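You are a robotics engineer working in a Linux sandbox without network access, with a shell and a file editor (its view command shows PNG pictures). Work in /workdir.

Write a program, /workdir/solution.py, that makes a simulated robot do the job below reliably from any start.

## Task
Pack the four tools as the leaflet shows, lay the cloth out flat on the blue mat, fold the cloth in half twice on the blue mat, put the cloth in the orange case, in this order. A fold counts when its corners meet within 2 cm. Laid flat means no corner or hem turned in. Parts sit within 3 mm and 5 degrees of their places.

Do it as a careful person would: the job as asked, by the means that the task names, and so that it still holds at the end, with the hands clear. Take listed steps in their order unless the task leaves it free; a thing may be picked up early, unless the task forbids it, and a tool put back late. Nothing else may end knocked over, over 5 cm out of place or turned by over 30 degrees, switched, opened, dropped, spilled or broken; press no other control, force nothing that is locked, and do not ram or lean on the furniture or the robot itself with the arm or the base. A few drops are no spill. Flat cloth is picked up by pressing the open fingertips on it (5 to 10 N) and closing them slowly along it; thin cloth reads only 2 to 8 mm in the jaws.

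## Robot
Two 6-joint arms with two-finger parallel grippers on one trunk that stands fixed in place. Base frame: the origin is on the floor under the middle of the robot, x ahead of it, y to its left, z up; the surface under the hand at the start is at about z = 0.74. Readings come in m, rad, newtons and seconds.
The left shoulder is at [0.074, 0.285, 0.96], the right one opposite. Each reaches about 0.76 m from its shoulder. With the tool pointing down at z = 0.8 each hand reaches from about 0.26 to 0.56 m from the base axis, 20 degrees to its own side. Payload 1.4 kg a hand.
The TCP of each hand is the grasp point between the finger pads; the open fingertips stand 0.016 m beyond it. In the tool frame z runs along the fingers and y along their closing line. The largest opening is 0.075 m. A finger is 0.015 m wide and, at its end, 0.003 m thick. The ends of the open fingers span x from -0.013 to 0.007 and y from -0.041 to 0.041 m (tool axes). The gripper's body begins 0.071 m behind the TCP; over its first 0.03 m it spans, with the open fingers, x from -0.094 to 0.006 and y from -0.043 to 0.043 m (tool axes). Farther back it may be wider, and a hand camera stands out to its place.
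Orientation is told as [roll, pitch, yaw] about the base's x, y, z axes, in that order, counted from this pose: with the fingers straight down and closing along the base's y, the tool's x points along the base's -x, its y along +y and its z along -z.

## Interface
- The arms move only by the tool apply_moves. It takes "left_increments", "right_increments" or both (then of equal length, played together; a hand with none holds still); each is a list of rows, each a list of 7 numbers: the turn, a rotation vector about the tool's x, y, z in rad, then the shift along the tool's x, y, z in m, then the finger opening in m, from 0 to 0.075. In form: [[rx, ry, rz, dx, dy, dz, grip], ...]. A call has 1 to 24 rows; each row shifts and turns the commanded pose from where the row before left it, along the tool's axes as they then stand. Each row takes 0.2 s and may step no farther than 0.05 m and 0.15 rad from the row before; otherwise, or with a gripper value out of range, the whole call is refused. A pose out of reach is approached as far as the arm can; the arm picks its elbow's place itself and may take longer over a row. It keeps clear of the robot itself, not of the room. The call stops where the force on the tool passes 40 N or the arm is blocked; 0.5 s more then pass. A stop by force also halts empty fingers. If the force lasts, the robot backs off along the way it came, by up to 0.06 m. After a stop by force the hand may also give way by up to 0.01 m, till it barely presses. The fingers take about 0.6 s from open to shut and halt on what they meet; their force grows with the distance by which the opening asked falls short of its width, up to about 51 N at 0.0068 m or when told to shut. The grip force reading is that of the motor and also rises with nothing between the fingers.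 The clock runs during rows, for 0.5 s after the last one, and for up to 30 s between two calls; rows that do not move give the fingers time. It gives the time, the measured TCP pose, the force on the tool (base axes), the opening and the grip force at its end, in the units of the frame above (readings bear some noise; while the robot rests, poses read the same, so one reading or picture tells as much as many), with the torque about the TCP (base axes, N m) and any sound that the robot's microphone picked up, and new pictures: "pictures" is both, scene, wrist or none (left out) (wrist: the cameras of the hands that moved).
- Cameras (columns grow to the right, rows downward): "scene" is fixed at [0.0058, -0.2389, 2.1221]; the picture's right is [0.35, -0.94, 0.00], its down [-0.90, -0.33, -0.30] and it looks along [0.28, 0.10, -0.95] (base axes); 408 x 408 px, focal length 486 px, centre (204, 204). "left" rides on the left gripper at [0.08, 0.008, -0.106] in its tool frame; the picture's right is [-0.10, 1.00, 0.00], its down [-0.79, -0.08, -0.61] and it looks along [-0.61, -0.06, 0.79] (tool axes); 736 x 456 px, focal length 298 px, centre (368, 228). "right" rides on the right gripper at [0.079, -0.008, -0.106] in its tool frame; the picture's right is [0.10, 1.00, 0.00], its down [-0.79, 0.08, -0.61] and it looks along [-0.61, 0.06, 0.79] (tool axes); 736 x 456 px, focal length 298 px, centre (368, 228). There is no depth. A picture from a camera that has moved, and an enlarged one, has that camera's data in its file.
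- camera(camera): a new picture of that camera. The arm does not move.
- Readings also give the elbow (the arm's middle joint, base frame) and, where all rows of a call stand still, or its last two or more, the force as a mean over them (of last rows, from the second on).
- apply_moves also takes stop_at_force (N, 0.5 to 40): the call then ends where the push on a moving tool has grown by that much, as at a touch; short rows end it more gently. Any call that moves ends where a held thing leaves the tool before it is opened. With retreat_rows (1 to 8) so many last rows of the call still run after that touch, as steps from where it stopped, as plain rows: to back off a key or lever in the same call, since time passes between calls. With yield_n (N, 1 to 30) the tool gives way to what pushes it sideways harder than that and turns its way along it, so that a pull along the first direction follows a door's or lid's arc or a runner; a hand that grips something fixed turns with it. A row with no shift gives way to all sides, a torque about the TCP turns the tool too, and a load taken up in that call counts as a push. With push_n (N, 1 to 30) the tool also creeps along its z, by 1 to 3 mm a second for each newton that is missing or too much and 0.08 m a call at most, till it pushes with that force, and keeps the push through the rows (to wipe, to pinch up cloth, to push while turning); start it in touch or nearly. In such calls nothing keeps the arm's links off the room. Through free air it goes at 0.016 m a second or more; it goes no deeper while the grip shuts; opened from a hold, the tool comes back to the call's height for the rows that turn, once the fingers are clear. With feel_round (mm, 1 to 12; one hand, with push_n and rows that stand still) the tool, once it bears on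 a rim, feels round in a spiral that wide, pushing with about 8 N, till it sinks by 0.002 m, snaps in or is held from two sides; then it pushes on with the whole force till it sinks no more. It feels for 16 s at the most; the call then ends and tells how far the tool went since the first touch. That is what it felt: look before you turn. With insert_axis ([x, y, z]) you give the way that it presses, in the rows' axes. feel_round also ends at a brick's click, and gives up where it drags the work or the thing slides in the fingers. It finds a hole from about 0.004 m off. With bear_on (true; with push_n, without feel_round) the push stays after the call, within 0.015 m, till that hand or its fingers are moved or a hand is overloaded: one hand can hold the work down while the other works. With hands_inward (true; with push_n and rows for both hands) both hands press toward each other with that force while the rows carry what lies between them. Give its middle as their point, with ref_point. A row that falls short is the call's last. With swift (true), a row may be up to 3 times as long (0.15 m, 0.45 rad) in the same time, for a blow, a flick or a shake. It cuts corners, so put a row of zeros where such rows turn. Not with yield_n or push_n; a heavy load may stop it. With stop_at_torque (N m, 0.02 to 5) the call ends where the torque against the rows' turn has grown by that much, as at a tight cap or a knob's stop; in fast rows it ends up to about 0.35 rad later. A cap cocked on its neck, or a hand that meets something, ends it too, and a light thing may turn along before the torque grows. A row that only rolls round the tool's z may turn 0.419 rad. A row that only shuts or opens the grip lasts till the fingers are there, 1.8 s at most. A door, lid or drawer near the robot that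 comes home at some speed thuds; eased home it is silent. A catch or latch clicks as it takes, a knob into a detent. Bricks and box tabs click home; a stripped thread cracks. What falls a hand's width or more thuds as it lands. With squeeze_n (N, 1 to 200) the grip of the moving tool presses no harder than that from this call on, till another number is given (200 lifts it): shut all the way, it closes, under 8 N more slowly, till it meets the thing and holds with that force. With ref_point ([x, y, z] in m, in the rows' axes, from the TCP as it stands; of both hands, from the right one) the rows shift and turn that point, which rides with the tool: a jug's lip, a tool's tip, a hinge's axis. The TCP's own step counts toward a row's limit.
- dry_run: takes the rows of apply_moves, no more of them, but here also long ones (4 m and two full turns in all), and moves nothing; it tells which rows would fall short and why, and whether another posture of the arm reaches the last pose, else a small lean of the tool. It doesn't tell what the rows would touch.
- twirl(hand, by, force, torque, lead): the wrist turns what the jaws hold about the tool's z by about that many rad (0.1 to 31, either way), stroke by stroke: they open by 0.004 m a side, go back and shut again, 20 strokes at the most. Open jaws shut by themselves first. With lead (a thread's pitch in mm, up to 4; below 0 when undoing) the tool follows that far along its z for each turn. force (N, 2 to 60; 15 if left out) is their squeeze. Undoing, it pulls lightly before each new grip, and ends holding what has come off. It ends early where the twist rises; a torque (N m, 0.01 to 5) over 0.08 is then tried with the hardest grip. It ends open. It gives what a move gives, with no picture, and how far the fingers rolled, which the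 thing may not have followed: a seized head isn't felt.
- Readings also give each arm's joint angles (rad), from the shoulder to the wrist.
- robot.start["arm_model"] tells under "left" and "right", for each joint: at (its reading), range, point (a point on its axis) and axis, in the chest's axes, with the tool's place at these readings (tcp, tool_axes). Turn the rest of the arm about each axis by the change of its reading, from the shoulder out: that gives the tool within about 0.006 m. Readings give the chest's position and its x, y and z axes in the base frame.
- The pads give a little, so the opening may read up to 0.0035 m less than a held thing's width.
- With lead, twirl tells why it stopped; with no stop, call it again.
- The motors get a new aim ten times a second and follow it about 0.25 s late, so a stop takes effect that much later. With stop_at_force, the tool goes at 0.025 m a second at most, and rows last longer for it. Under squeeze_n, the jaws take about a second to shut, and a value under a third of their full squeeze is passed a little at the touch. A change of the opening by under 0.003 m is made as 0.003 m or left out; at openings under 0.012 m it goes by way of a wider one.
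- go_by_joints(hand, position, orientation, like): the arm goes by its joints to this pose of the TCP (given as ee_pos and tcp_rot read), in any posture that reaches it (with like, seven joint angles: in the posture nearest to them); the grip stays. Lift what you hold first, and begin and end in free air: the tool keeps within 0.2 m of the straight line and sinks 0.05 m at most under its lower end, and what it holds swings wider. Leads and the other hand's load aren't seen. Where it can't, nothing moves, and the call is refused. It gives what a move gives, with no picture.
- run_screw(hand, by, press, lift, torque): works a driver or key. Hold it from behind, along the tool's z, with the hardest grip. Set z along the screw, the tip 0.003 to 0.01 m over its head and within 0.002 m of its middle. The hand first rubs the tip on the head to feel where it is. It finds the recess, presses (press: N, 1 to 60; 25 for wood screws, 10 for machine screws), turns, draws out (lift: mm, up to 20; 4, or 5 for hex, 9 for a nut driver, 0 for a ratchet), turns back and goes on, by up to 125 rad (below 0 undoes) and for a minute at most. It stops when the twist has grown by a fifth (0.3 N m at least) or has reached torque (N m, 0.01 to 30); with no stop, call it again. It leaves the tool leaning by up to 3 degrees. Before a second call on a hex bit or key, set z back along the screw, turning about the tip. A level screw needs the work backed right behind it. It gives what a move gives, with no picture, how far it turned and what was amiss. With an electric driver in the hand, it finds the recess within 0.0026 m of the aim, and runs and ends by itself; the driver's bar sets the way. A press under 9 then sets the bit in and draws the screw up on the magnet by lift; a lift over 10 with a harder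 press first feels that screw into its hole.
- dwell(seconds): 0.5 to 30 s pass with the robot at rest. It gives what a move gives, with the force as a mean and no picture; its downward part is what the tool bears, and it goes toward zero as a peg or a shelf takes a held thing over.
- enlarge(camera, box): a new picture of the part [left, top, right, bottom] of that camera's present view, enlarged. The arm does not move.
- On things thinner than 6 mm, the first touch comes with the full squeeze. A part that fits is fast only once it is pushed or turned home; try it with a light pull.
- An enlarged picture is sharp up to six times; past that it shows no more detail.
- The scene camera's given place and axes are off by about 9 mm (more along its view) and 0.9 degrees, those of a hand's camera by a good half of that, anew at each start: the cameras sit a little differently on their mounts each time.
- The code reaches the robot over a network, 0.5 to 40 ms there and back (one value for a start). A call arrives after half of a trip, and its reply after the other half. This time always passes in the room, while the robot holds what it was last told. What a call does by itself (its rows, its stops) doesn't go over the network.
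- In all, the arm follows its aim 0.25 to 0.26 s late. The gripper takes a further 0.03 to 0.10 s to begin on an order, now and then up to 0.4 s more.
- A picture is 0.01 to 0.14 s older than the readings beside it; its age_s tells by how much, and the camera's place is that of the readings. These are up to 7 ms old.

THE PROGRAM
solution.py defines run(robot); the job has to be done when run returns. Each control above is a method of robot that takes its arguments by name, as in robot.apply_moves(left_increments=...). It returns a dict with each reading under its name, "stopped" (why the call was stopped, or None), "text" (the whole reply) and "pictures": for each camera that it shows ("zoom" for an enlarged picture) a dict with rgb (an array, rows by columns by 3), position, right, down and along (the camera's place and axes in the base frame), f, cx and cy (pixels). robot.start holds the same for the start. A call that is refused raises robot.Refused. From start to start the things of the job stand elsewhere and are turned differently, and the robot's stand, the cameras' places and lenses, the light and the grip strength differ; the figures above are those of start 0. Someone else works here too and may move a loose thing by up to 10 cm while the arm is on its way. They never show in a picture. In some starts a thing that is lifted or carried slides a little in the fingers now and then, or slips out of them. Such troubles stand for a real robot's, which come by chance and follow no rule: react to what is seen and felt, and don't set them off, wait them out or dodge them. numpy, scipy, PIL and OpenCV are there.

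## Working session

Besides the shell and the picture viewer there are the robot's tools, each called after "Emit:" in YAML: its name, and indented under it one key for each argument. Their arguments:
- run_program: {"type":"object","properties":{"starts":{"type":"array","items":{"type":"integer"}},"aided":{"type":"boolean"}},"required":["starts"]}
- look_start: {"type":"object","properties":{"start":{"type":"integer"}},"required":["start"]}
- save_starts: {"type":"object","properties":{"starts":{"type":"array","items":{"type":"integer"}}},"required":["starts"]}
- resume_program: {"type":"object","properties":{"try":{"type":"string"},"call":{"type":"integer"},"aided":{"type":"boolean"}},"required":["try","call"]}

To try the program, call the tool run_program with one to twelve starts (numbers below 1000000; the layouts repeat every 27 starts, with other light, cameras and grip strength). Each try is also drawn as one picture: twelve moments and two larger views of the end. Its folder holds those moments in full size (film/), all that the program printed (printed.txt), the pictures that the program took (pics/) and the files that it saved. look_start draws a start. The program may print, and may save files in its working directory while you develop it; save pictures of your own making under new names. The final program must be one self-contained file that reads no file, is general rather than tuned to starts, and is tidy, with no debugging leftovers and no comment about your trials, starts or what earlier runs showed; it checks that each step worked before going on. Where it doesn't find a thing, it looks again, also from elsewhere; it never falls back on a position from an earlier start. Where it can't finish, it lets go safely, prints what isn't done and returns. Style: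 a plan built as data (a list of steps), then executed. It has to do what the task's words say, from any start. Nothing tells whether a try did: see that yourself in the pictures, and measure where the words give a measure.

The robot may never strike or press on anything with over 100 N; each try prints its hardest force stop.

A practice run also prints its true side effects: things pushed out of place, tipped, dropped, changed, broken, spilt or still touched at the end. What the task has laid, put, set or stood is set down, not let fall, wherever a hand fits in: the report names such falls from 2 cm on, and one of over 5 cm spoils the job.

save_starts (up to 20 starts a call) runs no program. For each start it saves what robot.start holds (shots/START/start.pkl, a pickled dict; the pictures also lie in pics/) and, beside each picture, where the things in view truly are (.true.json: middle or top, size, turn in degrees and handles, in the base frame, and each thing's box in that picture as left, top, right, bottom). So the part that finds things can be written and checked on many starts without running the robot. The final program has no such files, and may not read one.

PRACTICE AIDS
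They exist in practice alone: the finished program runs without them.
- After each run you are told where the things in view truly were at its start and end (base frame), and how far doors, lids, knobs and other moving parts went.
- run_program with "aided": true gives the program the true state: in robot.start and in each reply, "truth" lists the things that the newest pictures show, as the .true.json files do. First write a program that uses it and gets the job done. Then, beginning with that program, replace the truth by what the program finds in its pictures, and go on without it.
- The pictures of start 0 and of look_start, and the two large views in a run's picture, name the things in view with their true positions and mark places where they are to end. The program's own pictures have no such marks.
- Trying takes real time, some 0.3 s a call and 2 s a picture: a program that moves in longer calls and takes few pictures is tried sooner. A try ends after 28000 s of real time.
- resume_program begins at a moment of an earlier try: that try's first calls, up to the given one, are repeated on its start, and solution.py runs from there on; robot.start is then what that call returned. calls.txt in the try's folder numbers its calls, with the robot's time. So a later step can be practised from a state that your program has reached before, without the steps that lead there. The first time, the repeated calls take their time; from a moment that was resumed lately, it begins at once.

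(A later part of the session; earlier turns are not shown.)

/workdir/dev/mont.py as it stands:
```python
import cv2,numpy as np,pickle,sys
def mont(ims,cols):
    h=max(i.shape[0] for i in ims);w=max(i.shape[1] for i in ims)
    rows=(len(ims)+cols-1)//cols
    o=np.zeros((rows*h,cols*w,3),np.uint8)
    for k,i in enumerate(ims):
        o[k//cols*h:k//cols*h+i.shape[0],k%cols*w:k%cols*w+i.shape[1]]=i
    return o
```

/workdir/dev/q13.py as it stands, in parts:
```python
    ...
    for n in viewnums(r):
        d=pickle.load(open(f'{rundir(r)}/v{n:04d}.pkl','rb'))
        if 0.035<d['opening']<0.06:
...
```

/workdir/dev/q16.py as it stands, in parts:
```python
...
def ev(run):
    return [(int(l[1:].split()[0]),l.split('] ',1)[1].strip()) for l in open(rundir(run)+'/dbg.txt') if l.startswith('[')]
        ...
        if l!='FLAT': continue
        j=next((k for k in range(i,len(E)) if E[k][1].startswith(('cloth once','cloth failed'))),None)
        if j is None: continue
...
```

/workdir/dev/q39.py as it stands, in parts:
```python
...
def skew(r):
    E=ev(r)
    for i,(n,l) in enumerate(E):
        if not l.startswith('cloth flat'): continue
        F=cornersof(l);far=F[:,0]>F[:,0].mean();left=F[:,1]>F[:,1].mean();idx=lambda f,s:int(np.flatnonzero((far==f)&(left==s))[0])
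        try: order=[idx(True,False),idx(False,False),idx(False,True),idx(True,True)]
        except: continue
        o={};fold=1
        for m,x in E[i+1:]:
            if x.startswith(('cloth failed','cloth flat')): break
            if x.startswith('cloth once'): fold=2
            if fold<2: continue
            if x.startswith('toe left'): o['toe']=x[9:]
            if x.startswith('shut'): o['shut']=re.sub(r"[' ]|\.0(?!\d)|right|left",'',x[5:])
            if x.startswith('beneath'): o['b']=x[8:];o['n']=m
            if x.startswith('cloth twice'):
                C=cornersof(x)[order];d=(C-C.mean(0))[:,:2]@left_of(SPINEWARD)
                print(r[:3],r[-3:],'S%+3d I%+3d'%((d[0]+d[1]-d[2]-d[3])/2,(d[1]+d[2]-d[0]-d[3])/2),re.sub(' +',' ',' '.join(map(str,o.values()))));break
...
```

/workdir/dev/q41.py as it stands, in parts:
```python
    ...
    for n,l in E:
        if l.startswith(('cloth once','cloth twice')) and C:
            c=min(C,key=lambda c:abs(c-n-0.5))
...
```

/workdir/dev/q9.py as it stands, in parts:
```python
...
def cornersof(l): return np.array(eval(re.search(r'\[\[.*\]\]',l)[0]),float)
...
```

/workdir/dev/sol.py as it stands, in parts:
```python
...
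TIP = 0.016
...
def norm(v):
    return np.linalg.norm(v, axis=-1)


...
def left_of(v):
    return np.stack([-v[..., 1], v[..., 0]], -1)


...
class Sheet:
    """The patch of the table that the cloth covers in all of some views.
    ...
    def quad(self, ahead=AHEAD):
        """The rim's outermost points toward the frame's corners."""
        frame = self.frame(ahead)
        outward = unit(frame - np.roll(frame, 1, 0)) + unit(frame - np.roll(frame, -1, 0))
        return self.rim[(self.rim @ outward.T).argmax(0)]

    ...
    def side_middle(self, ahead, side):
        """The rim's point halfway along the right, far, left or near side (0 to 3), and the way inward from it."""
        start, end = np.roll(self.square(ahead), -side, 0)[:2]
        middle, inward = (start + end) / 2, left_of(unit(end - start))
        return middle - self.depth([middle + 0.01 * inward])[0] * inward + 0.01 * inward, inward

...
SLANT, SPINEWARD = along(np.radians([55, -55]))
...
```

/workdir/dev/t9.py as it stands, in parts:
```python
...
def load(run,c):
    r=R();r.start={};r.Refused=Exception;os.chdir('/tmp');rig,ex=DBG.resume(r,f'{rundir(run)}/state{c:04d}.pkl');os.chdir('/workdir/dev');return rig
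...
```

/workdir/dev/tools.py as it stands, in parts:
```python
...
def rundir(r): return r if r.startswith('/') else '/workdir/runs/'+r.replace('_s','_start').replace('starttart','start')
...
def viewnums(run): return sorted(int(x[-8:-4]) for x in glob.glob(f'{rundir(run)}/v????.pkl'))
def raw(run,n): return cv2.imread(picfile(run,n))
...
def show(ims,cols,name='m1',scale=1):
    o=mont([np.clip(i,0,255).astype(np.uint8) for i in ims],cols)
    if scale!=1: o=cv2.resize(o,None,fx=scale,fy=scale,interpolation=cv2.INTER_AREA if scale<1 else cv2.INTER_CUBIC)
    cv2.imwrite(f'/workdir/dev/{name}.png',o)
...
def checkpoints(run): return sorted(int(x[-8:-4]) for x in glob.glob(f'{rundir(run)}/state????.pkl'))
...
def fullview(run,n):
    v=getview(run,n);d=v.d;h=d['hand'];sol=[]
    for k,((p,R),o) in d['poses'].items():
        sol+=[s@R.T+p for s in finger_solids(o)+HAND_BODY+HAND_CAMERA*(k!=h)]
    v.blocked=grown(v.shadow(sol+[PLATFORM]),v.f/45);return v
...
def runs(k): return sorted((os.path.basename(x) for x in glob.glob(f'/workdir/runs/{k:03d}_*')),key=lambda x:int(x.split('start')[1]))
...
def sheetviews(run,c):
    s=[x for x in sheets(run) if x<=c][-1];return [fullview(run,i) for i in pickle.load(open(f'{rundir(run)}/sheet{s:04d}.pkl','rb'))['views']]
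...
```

```bash
cd /workdir/dev; cat src/30_arm.py; grep -n "def \|^class " src/40_rig.py src/20_vision.py src/10_geometry.py | cut -c1-170
```

```text
# ------------------------------------------------------------- calibration

OFFSET, SAG, BASE_SHIFT, BASE_TURN, MOUNT_SHIFT, MOUNT_TURN = (
    slice(0, 6), slice(6, 12), slice(12, 15), slice(15, 18), slice(18, 21), slice(21, 24))
MODEL_MEAN = np.r_[np.zeros(6), np.radians([0, 0.05, 0.1, 0.22, 0.3, 0]), 0, 0, 0, 0, -0.017, 0, np.zeros(6)]
MODEL_SPREAD = np.r_[np.radians([1, 1, 1, 2.5, 2.5, 3]), np.radians([0.01, 0.05, 0.15, 0.2, 0.4, 0.05]),
                     0.025, 0.025, 0.008, 0.006, 0.006, 0.04, [0.006] * 3, [0.008] * 3]
VIEW_SPREAD = np.diag(np.r_[[0.0006] * 3, [0.002] * 3] ** 2)
STIFFNESS = np.array([80, 80, 80, 12, 12, 12.0])
PLAY_BY_TRAVEL = np.radians([-0.12, 0, 0, 0, -0.04, -0.05])
PLAY_BY_WEIGHT = np.radians([0, 0, 0, 0.12, 0.09, 0.1])


class Arm:
    """One arm: its readings, its command, and a model of where its hand and camera truly are."""

    def __init__(self, hand, start):
        self.hand = hand
        self.model = MODEL_MEAN.copy()
        self.spread = np.diag(MODEL_SPREAD ** 2)
        self.sightings = []
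        self.load = None
        self.travel = np.zeros(6)
        self.q = None
        self.read(start)
        self.command, self.adrift = self.reading, False
        self.grip = min(self.opening, OPEN)
        camera = View(start["pictures"][hand])
        self.gain = camera.gain
        p, R = self.reading
        self.mount = R.T @ (camera.p - p), R.T @ camera.R

    def read(self, reply):
        hand = self.hand
        self.reading = (np.array(reply[hand + "_ee_pos"], float),
                        Rotation.from_euler("xyz", reply[hand + "_tcp_rot"]).as_matrix() @ DOWN)
        self.angles = [float(angle) for angle in reply[hand + "_joint angles"]]
        q = inverse(hand, *self.reading)
        if joint_room(q) < -0.05:
            q = np.delete(self.angles, 2)
        if self.q is not None:
            self.travel = np.clip(self.travel + (q - self.q) / 0.003, -1, 1)
        self.q = q
        self.opening = reply[hand + "_opening"]
        self.force = np.array(reply.get(hand + "_mean force", reply[hand + "_contact_force"]), float)

    def slack(self, q, travel):
        torque = gravity_torque(self.hand, q)
        return (self.model[OFFSET] + self.model[SAG] * torque + PLAY_BY_TRAVEL * travel
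                + PLAY_BY_WEIGHT * np.tanh(torque / 0.05))

    def true_pose(self, q, travel=0):
        p, R, points, axes = forward(self.hand, q + self.slack(q, travel))
        turn, base = exp_rot(self.model[BASE_TURN]), shoulder(self.hand)
        shift = base + self.model[BASE_SHIFT] - turn @ base
        return p @ turn.T + shift, turn @ R, points @ turn.T + shift, axes @ turn.T

    @property
    def pose(self):
        return self.true_pose(self.q, self.travel)[:2]

    def joints_for(self, p, R):
        """The joint readings at which the hand truly has a pose."""
        turn, base = exp_rot(self.model[BASE_TURN]), shoulder(self.hand)
        q = inverse(self.hand, base + (p - base - self.model[BASE_SHIFT]) @ turn, turn.T @ R)
        return q - self.slack(q - self.model[OFFSET], 0)

    def strained(self, q, force):
        """The posture to command so that the soft arm, held up in the posture q, pushes with its fingertips."""
        p, R, points, axes = forward(self.hand, q)
        return q + np.cross(axes, (p + TIP * R[..., 2])[..., None, :] - points) @ force / STIFFNESS

    def pressing(self, p, R, newtons, sideways=(0.0, 0.0)):
        """The pose to command for a push; the robot takes a command too far beyond the hand for a blocked arm."""
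        q = self.joints_for(p, R)
        strain = self.strained(q, at(sideways, -newtons)) - q
        give = norm(self.true_pose(q + strain)[0] - p)
        return self.true_pose(q + strain * 0.1 / max(give, 0.1))[:2]

    @property
    def holding(self):
        return self.grip == 0 and self.opening > 0.0006

    @property
    def tip(self):
        p, R = self.pose
        return p + TIP * R[:, 2]

    @property
    def balls(self):
        return link_balls(*self.true_pose(self.q))

    def solids(self, with_camera):
        p, R = self.pose
        return [s @ R.T + p for s in finger_solids(self.opening) + HAND_BODY + HAND_CAMERA * with_camera]

    def lens(self):
        """The camera's place and axes in the tool frame."""
        return self.mount[0] + self.model[MOUNT_SHIFT], exp_rot(self.model[MOUNT_TURN]) @ self.mount[1]

    def camera(self, q, travel):
        """The camera's true pose and the slopes of that pose by the model's values."""
        p, R, points, axes = self.true_pose(q, travel)
        lens_p, lens_R = self.lens()
        eye = p + R @ lens_p
        slopes = np.zeros((6, len(self.model)))
        slopes[:, OFFSET] = np.hstack([np.cross(axes, eye - points), axes]).T
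        slopes[:, SAG] = slopes[:, OFFSET] * gravity_torque(self.hand, q)
        slopes[:3, BASE_SHIFT] = np.eye(3)
        slopes[:, BASE_TURN] = np.hstack([np.cross(np.eye(3), eye - points[0]), np.eye(3)]).T
        slopes[:3, MOUNT_SHIFT] = slopes[3:, MOUNT_TURN] = R
        return eye, R @ lens_R, slopes

    def learn(self, view, evidence):
        """Take in a view that was registered on the mat."""
        information, gradient = evidence
        soften = np.linalg.inv(np.eye(6) + information @ VIEW_SPREAD)
        self.sightings.append((self.q, self.travel, view.p, view.R, soften @ information, soften @ gradient))
        self.refit()

    def refit(self):
        for _ in range(3):
            normal = np.diag(MODEL_SPREAD ** -2.0)
            pull = normal @ (self.model - MODEL_MEAN)
            for q, travel, seen_p, seen_R, information, gradient in self.sightings:
                p, R, slopes = self.camera(q, travel)
                gap = np.r_[p - seen_p, log_rot(R @ seen_R.T)]
                normal += slopes.T @ information @ slopes
                pull += slopes.T @ (information @ gap + gradient)
            self.spread = np.linalg.inv(normal)
            self.model = self.model - self.spread @ pull


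src/40_rig.py:6:class Rig:
src/40_rig.py:9:    def __init__(self, robot):
src/40_rig.py:17:    def call(self, control, **arguments):
src/40_rig.py:23:    def take_in(self, reply):
src/40_rig.py:27:    def play(self, tracks, **options):
src/40_rig.py:47:    def follow(self, tracks, rest=0, **options):
src/40_rig.py:53:    def recover(self):
src/40_rig.py:66:    def trace(self, stops, step=0.035, rows=1, **options):
src/40_rig.py:85:    def go(self, hand, p, R, grip=None, **options):
src/40_rig.py:88:    def set_grip(self, hand, grip, rows=1, **options):
src/40_rig.py:93:    def nudge(self, hand, shift, rows):
src/40_rig.py:99:    def settle(self, poses, within=0.0008, tries=4):
src/40_rig.py:114:    def look(self, hand, learn=True, closely=False):
src/40_rig.py:136:    def room(self, pose, balls, opening, blocks):
src/40_rig.py:147:    def gaps(self, postures, opening, skip=(), commands=None):
src/40_rig.py:170:    def lack(self, postures, opening, skip=(), gap=0.018, slack=0.07, commands=None):
src/40_rig.py:176:    def posed(self, wishes, last=None, opening=0.0, **options):
src/40_rig.py:187:        def poses(angles):
src/40_rig.py:191:        def lack(angles):
src/40_rig.py:195:        def cost(angles):
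src/40_rig.py:201:    def carry(self, stops, grip=None, skip=(), **options):
src/40_rig.py:218:    def shift(self, hands, *steps, **options):
src/40_rig.py:223:    def viewpoint(self, hand, points, distances, upright=1.0, away_from=(), lowest=0.84, count=4000):
src/40_rig.py:261:    def route(self, goals, opening):
src/40_rig.py:267:        def way(detours, count):
src/40_rig.py:271:        def spare(postures):
src/40_rig.py:280:        def cost(detours):
src/40_rig.py:301:    def travel(self, goals, rest=0, parking=False):
src/40_rig.py:327:    def park(self, hand):
src/40_rig.py:331:    def survey(self, hand, points, distances, **options):
src/20_vision.py:3:class View:
src/20_vision.py:6:    def __init__(self, picture, gain=None):
src/20_vision.py:17:    def behind(self, solids, level=0.0):
src/20_vision.py:23:    def mask(self, colour):
src/20_vision.py:29:    def pixels(self, points):
src/20_vision.py:33:    def sight(self, pixels):
src/20_vision.py:37:    def on_level(self, pixels, z):
src/20_vision.py:41:    def sample(self, image, pixels, outside=0.0):
src/20_vision.py:48:    def free(self, pixels):
src/20_vision.py:51:    def shadow(self, solids):
src/20_vision.py:63:    def shift(self, twist):
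src/20_vision.py:68:def white_balance(rgb):
src/20_vision.py:81:def contrast(a, b):
src/20_vision.py:85:def is_mat(rgb):
src/20_vision.py:90:def is_table(rgb):
src/20_vision.py:94:def is_cloth(rgb):
src/20_vision.py:99:def is_yellowish(rgb):
src/20_vision.py:104:def is_orange(rgb):
src/20_vision.py:109:def is_navy(rgb):
src/20_vision.py:114:def is_red(rgb):
src/20_vision.py:119:def is_green(rgb):
src/20_vision.py:124:def is_purple(rgb):
src/20_vision.py:129:def grown(mask, pixels):
src/20_vision.py:136:def patches(mask, least):
src/20_vision.py:143:def outline(mask, step=1, holes=False):
src/20_vision.py:154:def steepest(profiles, offsets):
src/20_vision.py:163:def mat_border(view):
src/20_vision.py:175:def border_on_table(view, border):
src/20_vision.py:182:def find_mat(views):
src/20_vision.py:201:def line_misfit(view, sights, starts, ends):
src/20_vision.py:210:def register(view, mat, spread):
src/10_geometry.py:26:class Trouble(Exception):
src/10_geometry.py:35:def rot(axis, angle):
src/10_geometry.py:48:def exp_rot(v):
src/10_geometry.py:52:def log_rot(R):
src/10_geometry.py:56:def aim(heading=0.0, tilt=0.0, bank=0.0, spin=0.0):
src/10_geometry.py:61:def attitude(R):
src/10_geometry.py:67:def turned(R, v):
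src/10_geometry.py:71:def parts(v):
src/10_geometry.py:76:def norm(v):
src/10_geometry.py:80:def unit(v):
src/10_geometry.py:85:def at(xy, z):
src/10_geometry.py:91:def bearing(v):
src/10_geometry.py:95:def along(angle):
src/10_geometry.py:99:def left_of(v):
src/10_geometry.py:103:def wrap(angle, period=2 * np.pi):
src/10_geometry.py:107:def place(pose, points):
src/10_geometry.py:114:def rectangle(half):
src/10_geometry.py:118:def minimise(cost, seeds, spread, rounds=5, count=100):
src/10_geometry.py:137:def shoulder(hand):
src/10_geometry.py:141:def forward(hand, q):
src/10_geometry.py:158:def inverse(hand, p, R):
src/10_geometry.py:178:def joint_room(q):
src/10_geometry.py:183:def gravity_torque(hand, q):
```

```bash
cd /workdir/dev; cat > q43.py <<'E'
from q16 import *
from tools import *
def meta(r,n): return pickle.load(open(f'{rundir(r)}/v{n:04d}.pkl','rb'))
ims=[]
for k in sys.argv[1:]:
  for r in runs(int(k)):
    E=ev(r);ns=viewnums(r)
    on=[n for n,l in E if l.startswith('cloth once')];tw=[(n,l) for n,l in E if l.startswith('cloth twice')]
    if not tw: continue
    on=max(n for n in on if n<tw[0][0]);F=cornersof([l for n,l in E if l.startswith('cloth flat') and n<on][-1])
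    far=F[:,0]>F[:,0].mean();left=F[:,1]>F[:,1].mean();idx=lambda f,s:int(np.flatnonzero((far==f)&(left==s))[0])
    order=[idx(True,False),idx(False,False),idx(False,True),idx(True,True)]
    d=cornersof(tw[0][1])[order][:,:2]@left_of(SPINEWARD);S=(d[0]+d[1]-d[2]-d[3])/2
    toes=[n for n,l in E if l.startswith('toe left') and on<n<tw[0][0]];pin=[n for n,l in E if l.startswith('beneath') and on<n<tw[0][0]][-1]
    hov=max(n for n in ns if n<toes[0]-1 and meta(r,n)['hand']=='left')
    v=fullview(r,hov);sh=Sheet([v]);q=sh.quad(SLANT);L=left_of(SLANT)
    p,R=meta(r,toes[-1])['pose'];tip=(p+TIP*R[:,2])[:2]
    V=sheetviews(r,min(checkpoints(r),key=lambda c:abs(c-on-0.5)));s4=Sheet(V);q4=s4.quad(SLANT)
    rt=[n for n,l in E if l.startswith('toe right') and on<n<tw[0][0]][-1];p,R=meta(r,rt)['pose'];tipr=(p+TIP*R[:,2])[:2]
    print(r[:3],r[-3:],'S%+3d'%S,'e hover %+.1f len %.0f'%((tip-(q[1]+q[2])/2)@L*1000,norm(q[1]-q[2])*1000),'e quad %+.1f len %.0f'%((tip-(q4[1]+q4[2])/2)@L*1000,norm(q4[1]-q4[2])*1000),'e mid %+.1f'%((tip-s4.side_middle(SLANT,1)[0])@L*1000),'right %+.1f'%((tipr-(q4[0]+q4[3])/2)@L*1000),[l for n,l in E if l.startswith('shut') and on<n<=pin][-1][-32:])
    if pin+1 in ns:
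        im=raw(r,pin+1)[90:330,40:700].copy();im=cv2.resize(im,None,fx=0.55,fy=0.55,interpolation=cv2.INTER_AREA);cv2.putText(im,f'{r[:3]} {r[-3:]} S{S:+.0f}',(2,14),0,0.5,(255,255,255),1);ims.append(im)
show(ims,4)
E
python q43.py 056 058
```

```text
056 110 S +2 e hover -0.8 len 309 e quad +0.6 len 305 e mid +0.7 right +3.8 t': (0.0032, [-4.0, 3.0, -1.0])}
056 111 S +0 e hover +2.8 len 311 e quad +1.8 len 313 e mid +2.3 right +4.8 t': (0.0017, [1.0, -1.0, -1.0])}
056 114 S-17 e hover +8.6 len 338 e quad +3.8 len 312 e mid +2.5 right +3.9 ft': (0.0078, [-0.0, 0.0, 0.0])}
056 117 S-18 e hover +5.3 len 326 e quad +2.8 len 310 e mid +3.7 right +1.1 t': (0.0017, [4.0, -0.0, -1.0])}
056 123 S -6 e hover +4.5 len 332 e quad +3.6 len 312 e mid +4.7 right +3.0 t': (0.0017, [-1.0, 1.0, -1.0])}
056 127 S +1 e hover +3.1 len 347 e quad +4.8 len 313 e mid +4.7 right +4.7 ft': (0.0066, [-1.0, 2.0, 0.0])}
056 129 S +0 e hover -4.3 len 337 e quad +0.4 len 308 e mid +2.0 right +4.8 t': (0.0075, [-3.0, 2.0, -0.0])}
056 130 S +7 e hover +6.0 len 317 e quad +5.8 len 311 e mid +4.5 right +4.8 t': (0.0063, [-3.0, 2.0, -1.0])}
058 110 S+23 e hover -1.7 len 314 e quad +1.7 len 312 e mid +1.7 right +5.3 t': (0.0055, [-2.0, 3.0, -2.0])}
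058 111 S -1 e hover +8.2 len 324 e quad +0.2 len 313 e mid +1.5 right +5.0 t': (0.0017, [-3.0, 2.0, -1.0])}
058 114 S +2 e hover +9.4 len 342 e quad +4.9 len 314 e mid +3.3 right +2.0 t': (0.0072, [-3.0, 1.0, -0.0])}
058 117 S -7 e hover +8.2 len 315 e quad +4.2 len 312 e mid +4.4 right +0.7 t': (0.0071, [5.0, -2.0, -1.0])}
058 120 S+21 e hover -0.1 len 315 e quad +1.5 len 312 e mid +1.8 right +2.1 t': (0.0078, [-2.0, 1.0, -1.0])}
058 125 S -9 e hover +2.3 len 334 e quad +2.4 len 308 e mid +2.0 right +0.5 ft': (0.0084, [-3.0, 1.0, 1.0])}
058 129 S -1 e hover -0.5 len 317 e quad +0.9 len 314 e mid +1.7 right +1.7 t': (0.0032, [-3.0, 0.0, -1.0])}
058 130 S -2 e hover +4.3 len 319 e quad +1.3 len 316 e mid +1.3 right +2.3 t': (0.0018, [-3.0, 3.0, -1.0])}
```

View /workdir/dev/m1.png

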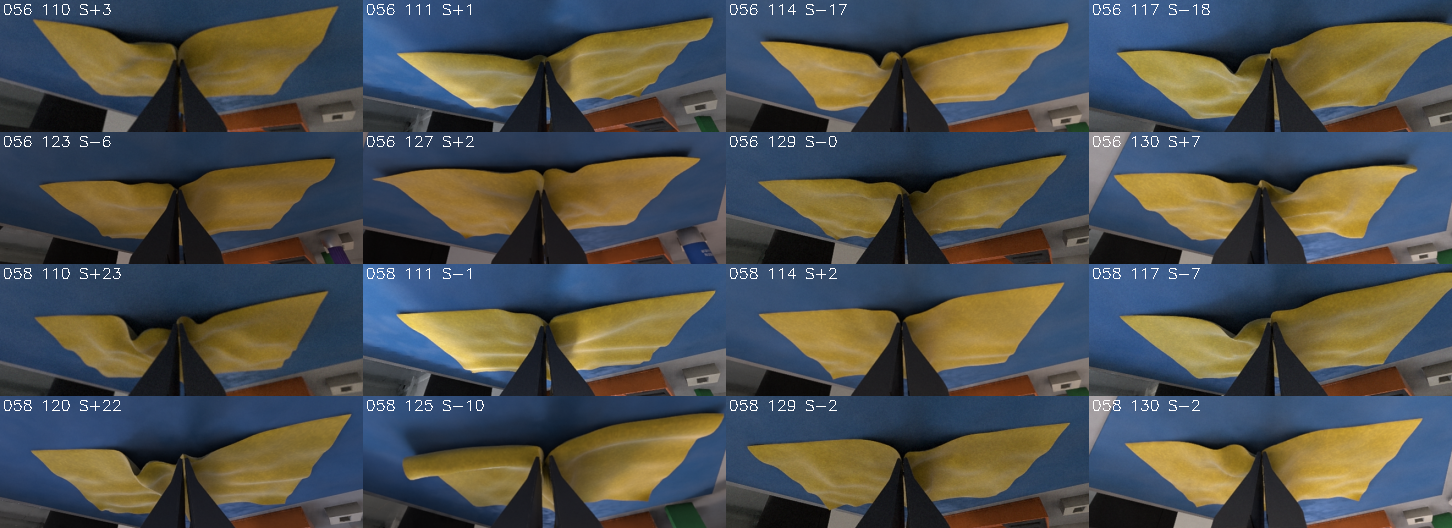

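```bash
cd /workdir/dev; ls -d src_*; grep -n -A32 "^def fold_again" src_047/75_fold.py | cut -c1-190; for r in ../runs/056_start1{14,17,27,23}; do grep -h "cloth once\|toe left\|cloth twice" $r/dbg.txt | cut -c1-36 | tr '\n' ' '; echo; done; ls ../runs | tail -30 | tr '\n' ' '
```

```text
src_025
src_038
src_042
src_045
src_047
src_048
src_049
src_055
src_057
src_old
88:def fold_again(rig, sheet):
89-    """Lift the doubled cloth by its short middle line and lay it down in four layers."""
90-    (edge, inward), (crease, back) = sheet.side_middle(SLANT, 3), sheet.side_middle(SLANT, 1)
91-    plan = plan_pinches(rig, sheet, [
92-        Pinch("right", edge + 0.014 * inward, left_of(inward), 2 * inward, play=0.1, leeway=0.0, tilt=0.4),
93-        Pinch("left", crease + 0.012 * back, left_of(back), 0.5 * back, play=0.1, leeway=0.0)], WIDE, 0.02 * inward, FIRM)
94-    if plan is None:
95-        raise Trouble("the hands have no room at the doubled cloth")
96-    poses = plan[0]
97-    rig.travel({hand: (p + 0.035 * UP, R, WIDE) for hand, (p, R) in poses.items()}, rest=1)
98-    take_open_edge(rig, poses.pop("right")[1], edge, inward)
99-    R = poses["left"][1]
100-    crease = edge_seen(rig.look("left", learn=False), crease, back, MAT_Z + 0.002)
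101-    poses = {"left": (toe_pose(crease + 0.003 * back, R), R)}
102-    press_down(rig, poses, FIRM, exactly=True)
103-    rig.look("left", window=(248,125,488,274))  #dbg
104-    close_on_cloth(rig, poses, {"left": np.zeros(3)}, WIDE, FIRM)
105-    rig.look("left", window=(248,125,488,274))  #dbg
106-    rig.shift(poses, 0.025 * UP, step=0.02)
107-    DBG.cloth("pinched"); rig.look("right", learn=False); rig.look("left", learn=False)  #dbg
108-    site = site_on_mat(rig, [max(rig.mat[0] - 0.06, 0.35), 0.02 + 0.7 * rig.mat[1]], CLOTH / 4 + 0.03)
109-    lay_out(rig, CLOTH / 2 - 0.015, site + (CLOTH / 4 - 0.015) * SPINEWARD, SPINEWARD, left_of(SPINEWARD), slack=-0.004, floor=0.008)
110-    rig.look("right", learn=False); rig.look("left", learn=False)  #dbg
111-    rig.shift(SIDE, np.zeros(3), grip=0.026, rows=2, rest=1)
112-    rig.shift(SIDE, 0.07 * UP, step=0.018)
113-    DBG.cloth("released")  #dbg
114-    return watch_mat(rig)
115-
116-
117-def take_spine(rig, sheet, width=0.034, bank=0.9):
118-    """Bank the right hand, push its lower finger along the mat to the folded cloth's spine, and shut it there."""
119-    def pose(angles, inside, height=0.0):
120-        R = aim(*parts(angles))
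[130 246s 664r] cloth once [[500, -1 [148 264s 708r] toe left [ 4.6 -0.7  [150 266s 718r] toe left [ 3.8 -0.3  [164 290s 795r] cloth twice [[248, 5 
[205 381s 955r] cloth once [[473, -8 [229 401s 1019r] toe left [ 6.2 -3.2 [231 404s 1029r] toe left [ 3.  -1.2 [245 427s 1114r] cloth twice [[256,  
[156 284s 717r] cloth once [[212, -9 [176 302s 766r] toe left [ 2.2 -2.4  [190 326s 856r] cloth twice [[242, - 
[149 274s 682r] cloth once [[463, -1 [165 289s 728r] toe left [ 2.6 -2.2  [179 313s 818r] cloth twice [[258, 4 
051_start3 052_start111 053_start111 054_start111 055_start111 056_start110 056_start111 056_start114 056_start117 056_start120 056_start121 056_start123 056_start125 056_start127 056_start129 056_start130 056_start133 057_start120 058_start110 058_start111 058_start114 058_start117 058_start120 058_start121 058_start123 058_start125 058_start127 058_start129 058_start130 058_start133 
```

```bash
cd /workdir/dev; sed -n '128,152p' ../runs/056_start114/calls.txt | cut -c1-150; grep -n "^\[1[345][0-9] " ../runs/056_start114/dbg.txt | cut -c1-170; sed -n 1,135p src/40_rig.py
```

```text
128 241.3 s camera
129 246.1 s apply_moves
130 246.2 s camera
131 247.6 s dwell
132 251.2 s apply_moves
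133 251.3 s camera
134 253.1 s apply_moves
135 253.1 s enlarge
136 254.9 s apply_moves
137 254.9 s enlarge
138 255.9 s apply_moves
139 255.9 s enlarge
140 256.9 s apply_moves
141 256.9 s enlarge
142 258.7 s apply_moves
143 258.8 s enlarge
144 260.6 s apply_moves
145 261.5 s apply_moves
146 261.5 s camera
147 263.5 s apply_moves
148 263.5 s enlarge
149 266.1 s apply_moves
150 266.1 s enlarge
151 267.4 s apply_moves
152 269.3 s apply_moves
170:[130 246s 664r] register right True [-0.4 -0.2 -0.3] [-0.07  0.06 -0.05]
171:[130 246s 664r] cloth once [[500, -130, 743], [498, -137, 744], [243, 44, 744], [268, 55, 754]] 0.51 0.756
172:[131 248s 666r] checkpoint 131 sheet_views
173:[131 248s 666r] sides [149 312 143 306] [ 0  1 -3 -3] [4 8 4 7] 0.507 [0.421 0.02 ]
174:[131 248s 666r] plan [[55.0, 30.0], [-123.0, 19.0]] 0.0 0.01
175:[131 248s 666r] travel ['right', 'left'] 0.0 0.004 0.017
176:[133 251s 670r] line [17.2, 12.8] 0.025 0.01
177:[134 253s 672r] pressed 5.0 {'right': [1.0, 2.0, 1.0]}
178:[135 253s 673r] line [4.0, 4.0] 0.038 0.015
179:[135 253s 673r] toe right [-3.8  0.3  2.2  0.   0.9] [54. -5.  0.]
180:[137 255s 679r] line [4.0, 3.2] 0.046 0.018
181:[137 255s 679r] toe right [-3.   0.9  4.4  3.2  0.8] [54. -6.  0.]
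182:[139 256s 684r] line [4.4, 3.2] 0.053 0.019
183:[139 256s 684r] toe right [-0.6  1.2  4.5  3.2  1.1] [54. -7.  0.]
184:[141 257s 689r] line [8.0, 6.4] 0.056 0.021
185:[141 257s 689r] toe right [ 4.2 -0.   4.6  6.4  0.9] [55. -6.  0.]
186:[141 257s 689r] cloth bared [[500, -130, 743], [496, -135, 744], [244, 41, 743], [270, 55, 754]] 0.51 0.755
187:[143 259s 695r] line [9.2, 5.2] 0.06 0.021
188:[143 259s 695r] toe right [ 3.4  1.6  1.9  5.2 -0.8] [54. 28.  0.]
189:[146 262s 702r] line [3.6, 4.8] 0.018 0.007
190:[147 264s 707r] pressed 18.0 {'left': [-0.0, 1.0, 0.0]}
191:[148 264s 708r] line [18.0, 17.2] 0.031 0.013
192:[148 264s 708r] toe left [ 4.6 -0.7 -3.9  0.   0.3] [-122.   18.   -0.]
193:[149 266s 716r] pressed 18.0 {'left': [-1.0, -0.0, 0.0]}
194:[150 266s 718r] line [15.6, 16.8] 0.029 0.013
195:[150 266s 718r] toe left [ 3.8 -0.3 -3.2  0.   0.2] [-122.   19.   -0.]
196:[151 267s 723r] shut {'right': (0.0083, [-1.0, 2.0, -1.0]), 'left': (0.0078, [-0.0, 0.0, 0.0])}
197:[153 269s 734r] beneath 0.15 [0.002, 0.0024]
198:[153 269s 734r] cloth pinched [[481, -120, 743], [483, -114, 745], [261, 43, 749], [289, 51, 753]] 0.43 0.779
199:[155 275s 753r] cloth hung [[233, 66, 783], [249, 81, 785], [227, 111, 786], [237, 119, 800]] 0.11 0.941
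200:[156 279s 772r] cloth laid [[248, 53, 743], [266, 55, 743], [259, 68, 753], [287, 58, 755]] 0.24 0.771
201:[158 282s 785r] travel ['left', 'right'] 0.49 0.004 0.024
# ------------------------------------------------------------------ motion

FINGERTIP_WINDOW = [245, 120, 491, 272]


class Rig:
    """Moves and looks in true coordinates."""

    def __init__(self, robot):
        self.robot = robot
        self.arms = {hand: Arm(hand, robot.start) for hand in SIDE}
        self.mat = None
        self.poses, self.blocks, self.packed, self.sheet = {}, {}, set(), None
        self.jammed = self.bumped = False
        DBG.start(self)  #dbg

    def call(self, control, **arguments):
        try:
            return getattr(self.robot, control)(**arguments)
        except self.robot.Refused as refusal:
            raise Trouble("the robot refused a call (%s)" % refusal)

    def take_in(self, reply):
        for arm in self.arms.values():
            arm.read(reply)

    def play(self, tracks, **options):
        """One call of rows that lead through tracks; tell whether all of them ran."""
        ways = {hand: [(*self.arms[hand].command, self.arms[hand].grip)] + track for hand, track in tracks.items()}
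        rows = {hand + "_increments": [np.r_[log_rot(R0.T @ R), R0.T @ (p - p0), np.clip(grip, 0, OPEN)].round(7).tolist()
                                       for (p0, R0, _), (p, R, grip) in zip(way, way[1:])] for hand, way in ways.items()}
        reply = self.call("apply_moves", pictures="none", **rows, **options)
        self.take_in(reply)
        shortfalls = {key.split()[0]: str(note) for key, note in reply.items() if "out of reach" in key}
        notes = " ".join([reply["stopped"] or "", *shortfalls.values()])
        last = min(map(int, re.findall(r"row (\d+)", notes)), default=24)
        for hand, way in ways.items():
            arm = self.arms[hand]
            (p0, R0, _), (p, R, arm.grip) = way[:max(last, 1) + 1][-2:]
            short = re.search(r"short by ([\d.]+) m", shortfalls.get(hand, ""))
            share = min(float(short[1]) / (norm(p - p0) + 1e-9), 1) if short else 0
            arm.command = arm.reading if reply["stopped"] else (p + share * (p0 - p), R @ exp_rot(share * log_rot(R.T @ R0)))
            arm.adrift |= bool(notes.strip())
        self.jammed, self.bumped = "other arm" in notes, "outside" in notes or "force" in notes
        return not notes.strip()

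    def follow(self, tracks, rest=0, **options):
        """Follow lists of (reading position, reading axes, opening), one list a hand; tell whether all of it ran."""
        tracks = {hand: track + track[-1:] * rest for hand, track in tracks.items()}
        return all(self.play({hand: track[first:first + 24] for hand, track in tracks.items()}, **options)
                   for first in range(0, len(next(iter(tracks.values()))), 24))

    def recover(self):
        """After a call that was cut short, in free air: part jammed arms, and tell the robot where its aim is taken to be."""
        if self.jammed:
            self.follow({hand: [(arm.command[0] + [0.0, 0.02 * SIDE[hand], 0.008], arm.command[1], arm.grip)]
                         for hand, arm in self.arms.items()})
        for hand, arm in self.arms.items():
            if arm.adrift:
                p, R = arm.command
                with contextlib.suppress(Trouble):
                    self.take_in(self.call("go_by_joints", hand=hand, position=p.tolist(), like=arm.angles,
                                           orientation=Rotation.from_matrix(R @ DOWN).as_euler("xyz").tolist()))
                    arm.adrift = False

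    def trace(self, stops, step=0.035, rows=1, **options):
        """Take hands straight from stop to stop; each maps a hand to its true (position, axes, opening or None)."""
        tracks = {hand: [] for hand in stops[0]}
        last = {hand: (*self.arms[hand].command, self.arms[hand].grip) for hand in tracks}
        for stop in stops:
            ways, count = {}, rows
            for hand, (p, R, grip) in stop.items():
                before, q = last[hand], self.arms[hand].joints_for(np.asarray(p, float), R)
                if joint_room(q) < -0.02:
                    raise Trouble("a pose is out of the %s arm's reach" % hand)
                last[hand] = (*forward(hand, q)[:2], before[2] if grip is None else grip)
                shift, turn = last[hand][0] - before[0], log_rot(before[1].T @ last[hand][1])
                ways[hand] = before, shift, turn, last[hand][2] - before[2]
                count = max(count, int(np.ceil(max(norm(shift) / step, norm(turn) / 0.14))))
            for hand, ((p, R, grip), shift, turn, widening) in ways.items():
                tracks[hand] += [(p + u * shift, R @ exp_rot(u * turn), grip + u * widening)
                                 for u in np.linspace(0, 1, count + 1)[1:]]
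        return self.follow(tracks, **options)

    def go(self, hand, p, R, grip=None, **options):
        return self.trace([{hand: (p, R, grip)}], **options)

    def set_grip(self, hand, grip, rows=1, **options):
        arm = self.arms[hand]
        return self.follow({hand: [(*arm.command, width) for width in np.linspace(arm.grip, grip, rows + 1)[1:]]},
                           **options)

    def nudge(self, hand, shift, rows):
        """Shift a hand's command, which keeps the offset at which the soft arm follows it."""
        arm = self.arms[hand]
        return self.follow({hand: [(arm.command[0] + share * shift, arm.command[1], arm.grip)
                                   for share in np.linspace(0, 1, rows + 1)[1:]]}, rest=1)

    def settle(self, poses, within=0.0008, tries=4):
        """Correct the commands till the hands truly rest at their poses."""
        for _ in range(tries):
            tracks = {}
            for hand, (p, R) in poses.items():
                arm = self.arms[hand]
                shift, turn = p - arm.pose[0], log_rot(R @ arm.pose[1].T)
                DBG.log("settle", hand, np.round(shift * 1000, 1), np.round(np.degrees(turn), 1))  #dbg
                if norm(shift) > within or norm(turn) > 20 * within:
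                    share = min(0.9, 0.03 / (norm(shift) + 1e-9), 0.1 / (norm(turn) + 1e-9))
                    tracks[hand] = [(arm.command[0] + share * shift, exp_rot(share * turn) @ arm.command[1], arm.grip)]
            if not tracks:
                break
            self.follow(tracks)

    def look(self, hand, learn=True, closely=False):
        """A picture from a hand's camera, or of the fingertips closely; placed by the arm's model and by the mat."""
        arm = self.arms[hand]
        if closely:
            picture = self.call("enlarge", camera=hand, box=FINGERTIP_WINDOW)["pictures"]["zoom"]
        else:
            picture = self.call("camera", camera=hand)["pictures"][hand]
        view = View(picture, arm.gain)
        view.p, view.R, slopes = arm.camera(arm.q, arm.travel)
        other = self.arms[OTHER[hand]]
        links = [centre + box(*[(-radius, radius)] * 3) * 0.8 for centre, radius in zip(other.balls, BALL_RADII)]
        solids = arm.solids(False) + other.solids(True) + links[len(HAND_BALLS):] + [PLATFORM]
        view.blocked = grown(view.shadow(solids), view.f / 45)
        if learn and not closely and self.mat is not None:
            before = view.p, view.R  #dbg
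            evidence = register(view, self.mat, slopes @ arm.spread @ slopes.T + 2 * VIEW_SPREAD)
            DBG.log("register", hand, evidence is not None, np.round((view.p - before[0]) * 1000, 1), np.round(np.degrees(log_rot(view.R @ before[1].T)), 2))  #dbg
            if evidence:
                arm.learn(view, evidence)
        DBG.view(hand, view, picture)  #dbg
        return view
```

```bash
cd /workdir/dev; grep -n "^\[\(19[2-9]\|20[0-9]\|210\) " ../runs/058_start110/dbg.txt | cut -c1-140; sed -n '204,211p' ../runs/058_start110/calls.txt; cat build.py; grep -n -B1 -A8 "def sheetviews" tools.py | cut -c1-200; sed -n 176,222p src/40_rig.py
```

```text
257:[192 364s 879r] register left True [0.5 0.7 0.8] [ 0.01 -0.12  0.09]
258:[192 364s 879r] cloth once [[257, 73, 743], [504, -117, 743], [508, -118, 743], [257, 71, 743]] 0.51 0.756
259:[193 365s 880r] checkpoint 193 sheet_views
260:[193 365s 880r] sides [149 312 140 310] [-2  0 -2 -4] [3 5 4 8] 0.506 [0.421 0.037]
261:[193 365s 881r] plan [[53.0, 31.0], [-125.0, 18.0]] 0.0 0.01
262:[193 365s 881r] travel ['right', 'left'] 0.0 0.004 0.017
263:[195 369s 886r] line [3.2, 8.8] 0.023 0.009
264:[196 371s 889r] pressed 5.0 {'right': [0.0, -0.0, 2.0]}
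265:[197 371s 890r] line [5.2, 5.6] 0.04 0.016
266:[197 371s 890r] toe right [-4.2 -0.3 -0.8  0.   2.3] [53. -5.  0.]
267:[199 373s 897r] line [6.4, 7.6] 0.041 0.016
268:[199 373s 897r] toe right [-3.8 -0.2  0.7  6.4  2.3] [53. -7.  0.]
269:[201 374s 902r] line [10.0, 9.6] 0.039 0.016
270:[201 374s 902r] toe right [-2.2  0.1  1.9  0.   2.4] [53. -7.  0.]
271:[203 375s 907r] line [7.2, 6.4] 0.046 0.018
272:[203 375s 907r] toe right [ 2.2 -0.5  1.9  6.4  2.5] [52. -7.  0.]
273:[203 375s 907r] cloth bared [[257, 73, 743], [504, -117, 743], [507, -118, 743], [259, 70, 743]] 0.51 0.754
274:[205 377s 914r] line [7.6, 5.6] 0.06 0.022
275:[205 377s 914r] toe right [ 2.2  1.5 -3.3  5.6 -0.7] [52. 30.  0.]
276:[208 380s 923r] line [12.0, 8.4] 0.02 0.008
277:[209 382s 929r] pressed 18.0 {'left': [-3.0, 3.0, -3.0]}
278:[210 382s 930r] line [12.8, 15.2] 0.041 0.015
279:[210 382s 930r] toe left [ 2.2 -4.2 -7.8 12.8 -2.5] [-125.   18.   -1.]
204 376.9 s apply_moves
205 376.9 s enlarge
206 378.7 s apply_moves
207 379.7 s apply_moves
208 379.7 s camera
209 381.7 s apply_moves
210 381.7 s enlarge
211 384.3 s apply_moves
import sys,glob,re
args=[a for a in sys.argv[1:] if not a.startswith('-')]
final='--final' in sys.argv
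parts=[p for p in sorted(glob.glob('/workdir/dev/src/*.py')) if '05_dbg' not in p]
src=''.join(open(p).read() for p in parts)
if final: src=''.join(l for l in src.splitlines(True) if not l.rstrip().endswith('#dbg')).rstrip()+'\n'
else:
    src=src.replace('\nTABLE_Z =','\n'+open('/workdir/dev/src/05_dbg.py').read()+'\nTABLE_Z =',1)
    open('/workdir/dev/sol.py','w').write(src)
    for a in args: src+='\n'+open('/workdir/dev/'+a).read()
if not final and '--lib' not in sys.argv: src+='\nrun=_guard(run)\n'
compile(src,'solution.py','exec')
if '--lib' not in sys.argv: open('/workdir/solution.py','w').write(src)
115-    cv2.putText(im,label+(' %.2f'%t['lies_open'] if t else ''),(2,14),0,0.5,(255,255,255),1);return im
116:def sheetviews(run,c):
117-    s=[x for x in sheets(run) if x<=c][-1];return [fullview(run,i) for i in pickle.load(open(f'{rundir(run)}/sheet{s:04d}.pkl','rb'))['views']]
118-def statepic(run,c,**k): return merged(sheetviews(run,c),label=f'{run[9:]}@{c}',**k)
119-
120-def crop(v,P,half=0.05,size=200,label=''):
121-    u=v.pixels(P);h=half*v.f/norm(v.p-P);im=cv2.getRectSubPix(v.rgb,(int(2*h),int(2*h)),tuple(map(float,u)))[...,::-1]
122-    im=cv2.resize(im*200/np.percentile(im[...,2],90),(size,size),interpolation=cv2.INTER_CUBIC);im=np.ascontiguousarray(np.clip(im,0,255).astype(np.uint8))
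123-    cv2.putText(im,label,(2,14),0,0.5,(255,255,255));return im
124-def seeing(V,P,r=0.025):
    def posed(self, wishes, last=None, opening=0.0, **options):
        """Poses for {hand: (fingertips, attitude)} that have room, with attitudes near these and the last ones.

        Gives the poses by hand, and how much they lack room.
        """
        tips, wanted = (np.array(values, float) for values in zip(*wishes.values()))
        last = np.array([attitude((last[hand] if last else self.arms[hand].pose)[1]) for hand in wishes])
        outward = bearing(tips - [shoulder(hand) for hand in wishes])
        last[:, 0] = outward + wrap(last[:, 0] - outward)
        wanted[:, 0] = np.clip(last[:, 0] + wrap(wanted[:, 0] - last[:, 0]), outward - 1.95, outward + 1.95)

        def poses(angles):
            axes = aim(*parts(angles))
            return {hand: (tips[k] - TIP * axes[..., k, :, 2], axes[..., k, :, :]) for k, hand in enumerate(wishes)}

        def lack(angles):
            return self.lack({hand: self.arms[hand].joints_for(*pose) for hand, pose in poses(angles).items()},
                             opening, **options)

        def cost(angles):
            return ((angles - wanted) ** 2 + 0.5 * (angles - last) ** 2).sum((1, 2)) + 6 * lack(angles) ** 2

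        best = minimise(cost, np.linspace(wanted, last, 4), 0.3)
        return poses(best), lack(best)

    def carry(self, stops, grip=None, skip=(), **options):
        """Take hands through stops of {hand: (fingertips, attitude)}, leaning and turning them where room needs it."""
        goals, poses = [], None
        for stop in stops:
            poses, lack = self.posed(stop, poses, max(grip or 0, *(self.arms[hand].grip for hand in stop)), skip=skip)
            if lack > 0.7: DBG.log("tight", round(lack, 2), {h: (np.round(g[0], 3).tolist(), np.round(np.degrees(attitude(g[1]))).tolist(), round(joint_room(self.arms[h].joints_for(*g)), 2)) for h, g in poses.items()}, np.round(self.gaps({h: self.arms[h].joints_for(*g) for h, g in poses.items()}, 0), 3))  #dbg
            if lack > 1.5:
                raise Trouble("the arms have no room for a move")
            goals.append({hand: (*pose, grip) for hand, pose in poses.items()})
        for _ in range(3):
            if self.trace(goals, **options):
                return
            self.recover()
            away = [sum(norm(p - self.arms[hand].pose[0]) for hand, (p, _, _) in goal.items()) for goal in goals]
            goals = goals[min(int(np.argmin(away)) + 1, len(goals) - 1):]
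        raise Trouble("the arms were stopped on their way")

    def shift(self, hands, *steps, **options):
        """Move fingertips to offsets from where they are, keeping the hands' attitudes where there is room."""
        now = {hand: (self.arms[hand].tip, attitude(self.arms[hand].pose[1])) for hand in hands}
        self.carry([{hand: (tip + step, angles) for hand, (tip, angles) in now.items()} for step in steps], **options)
```

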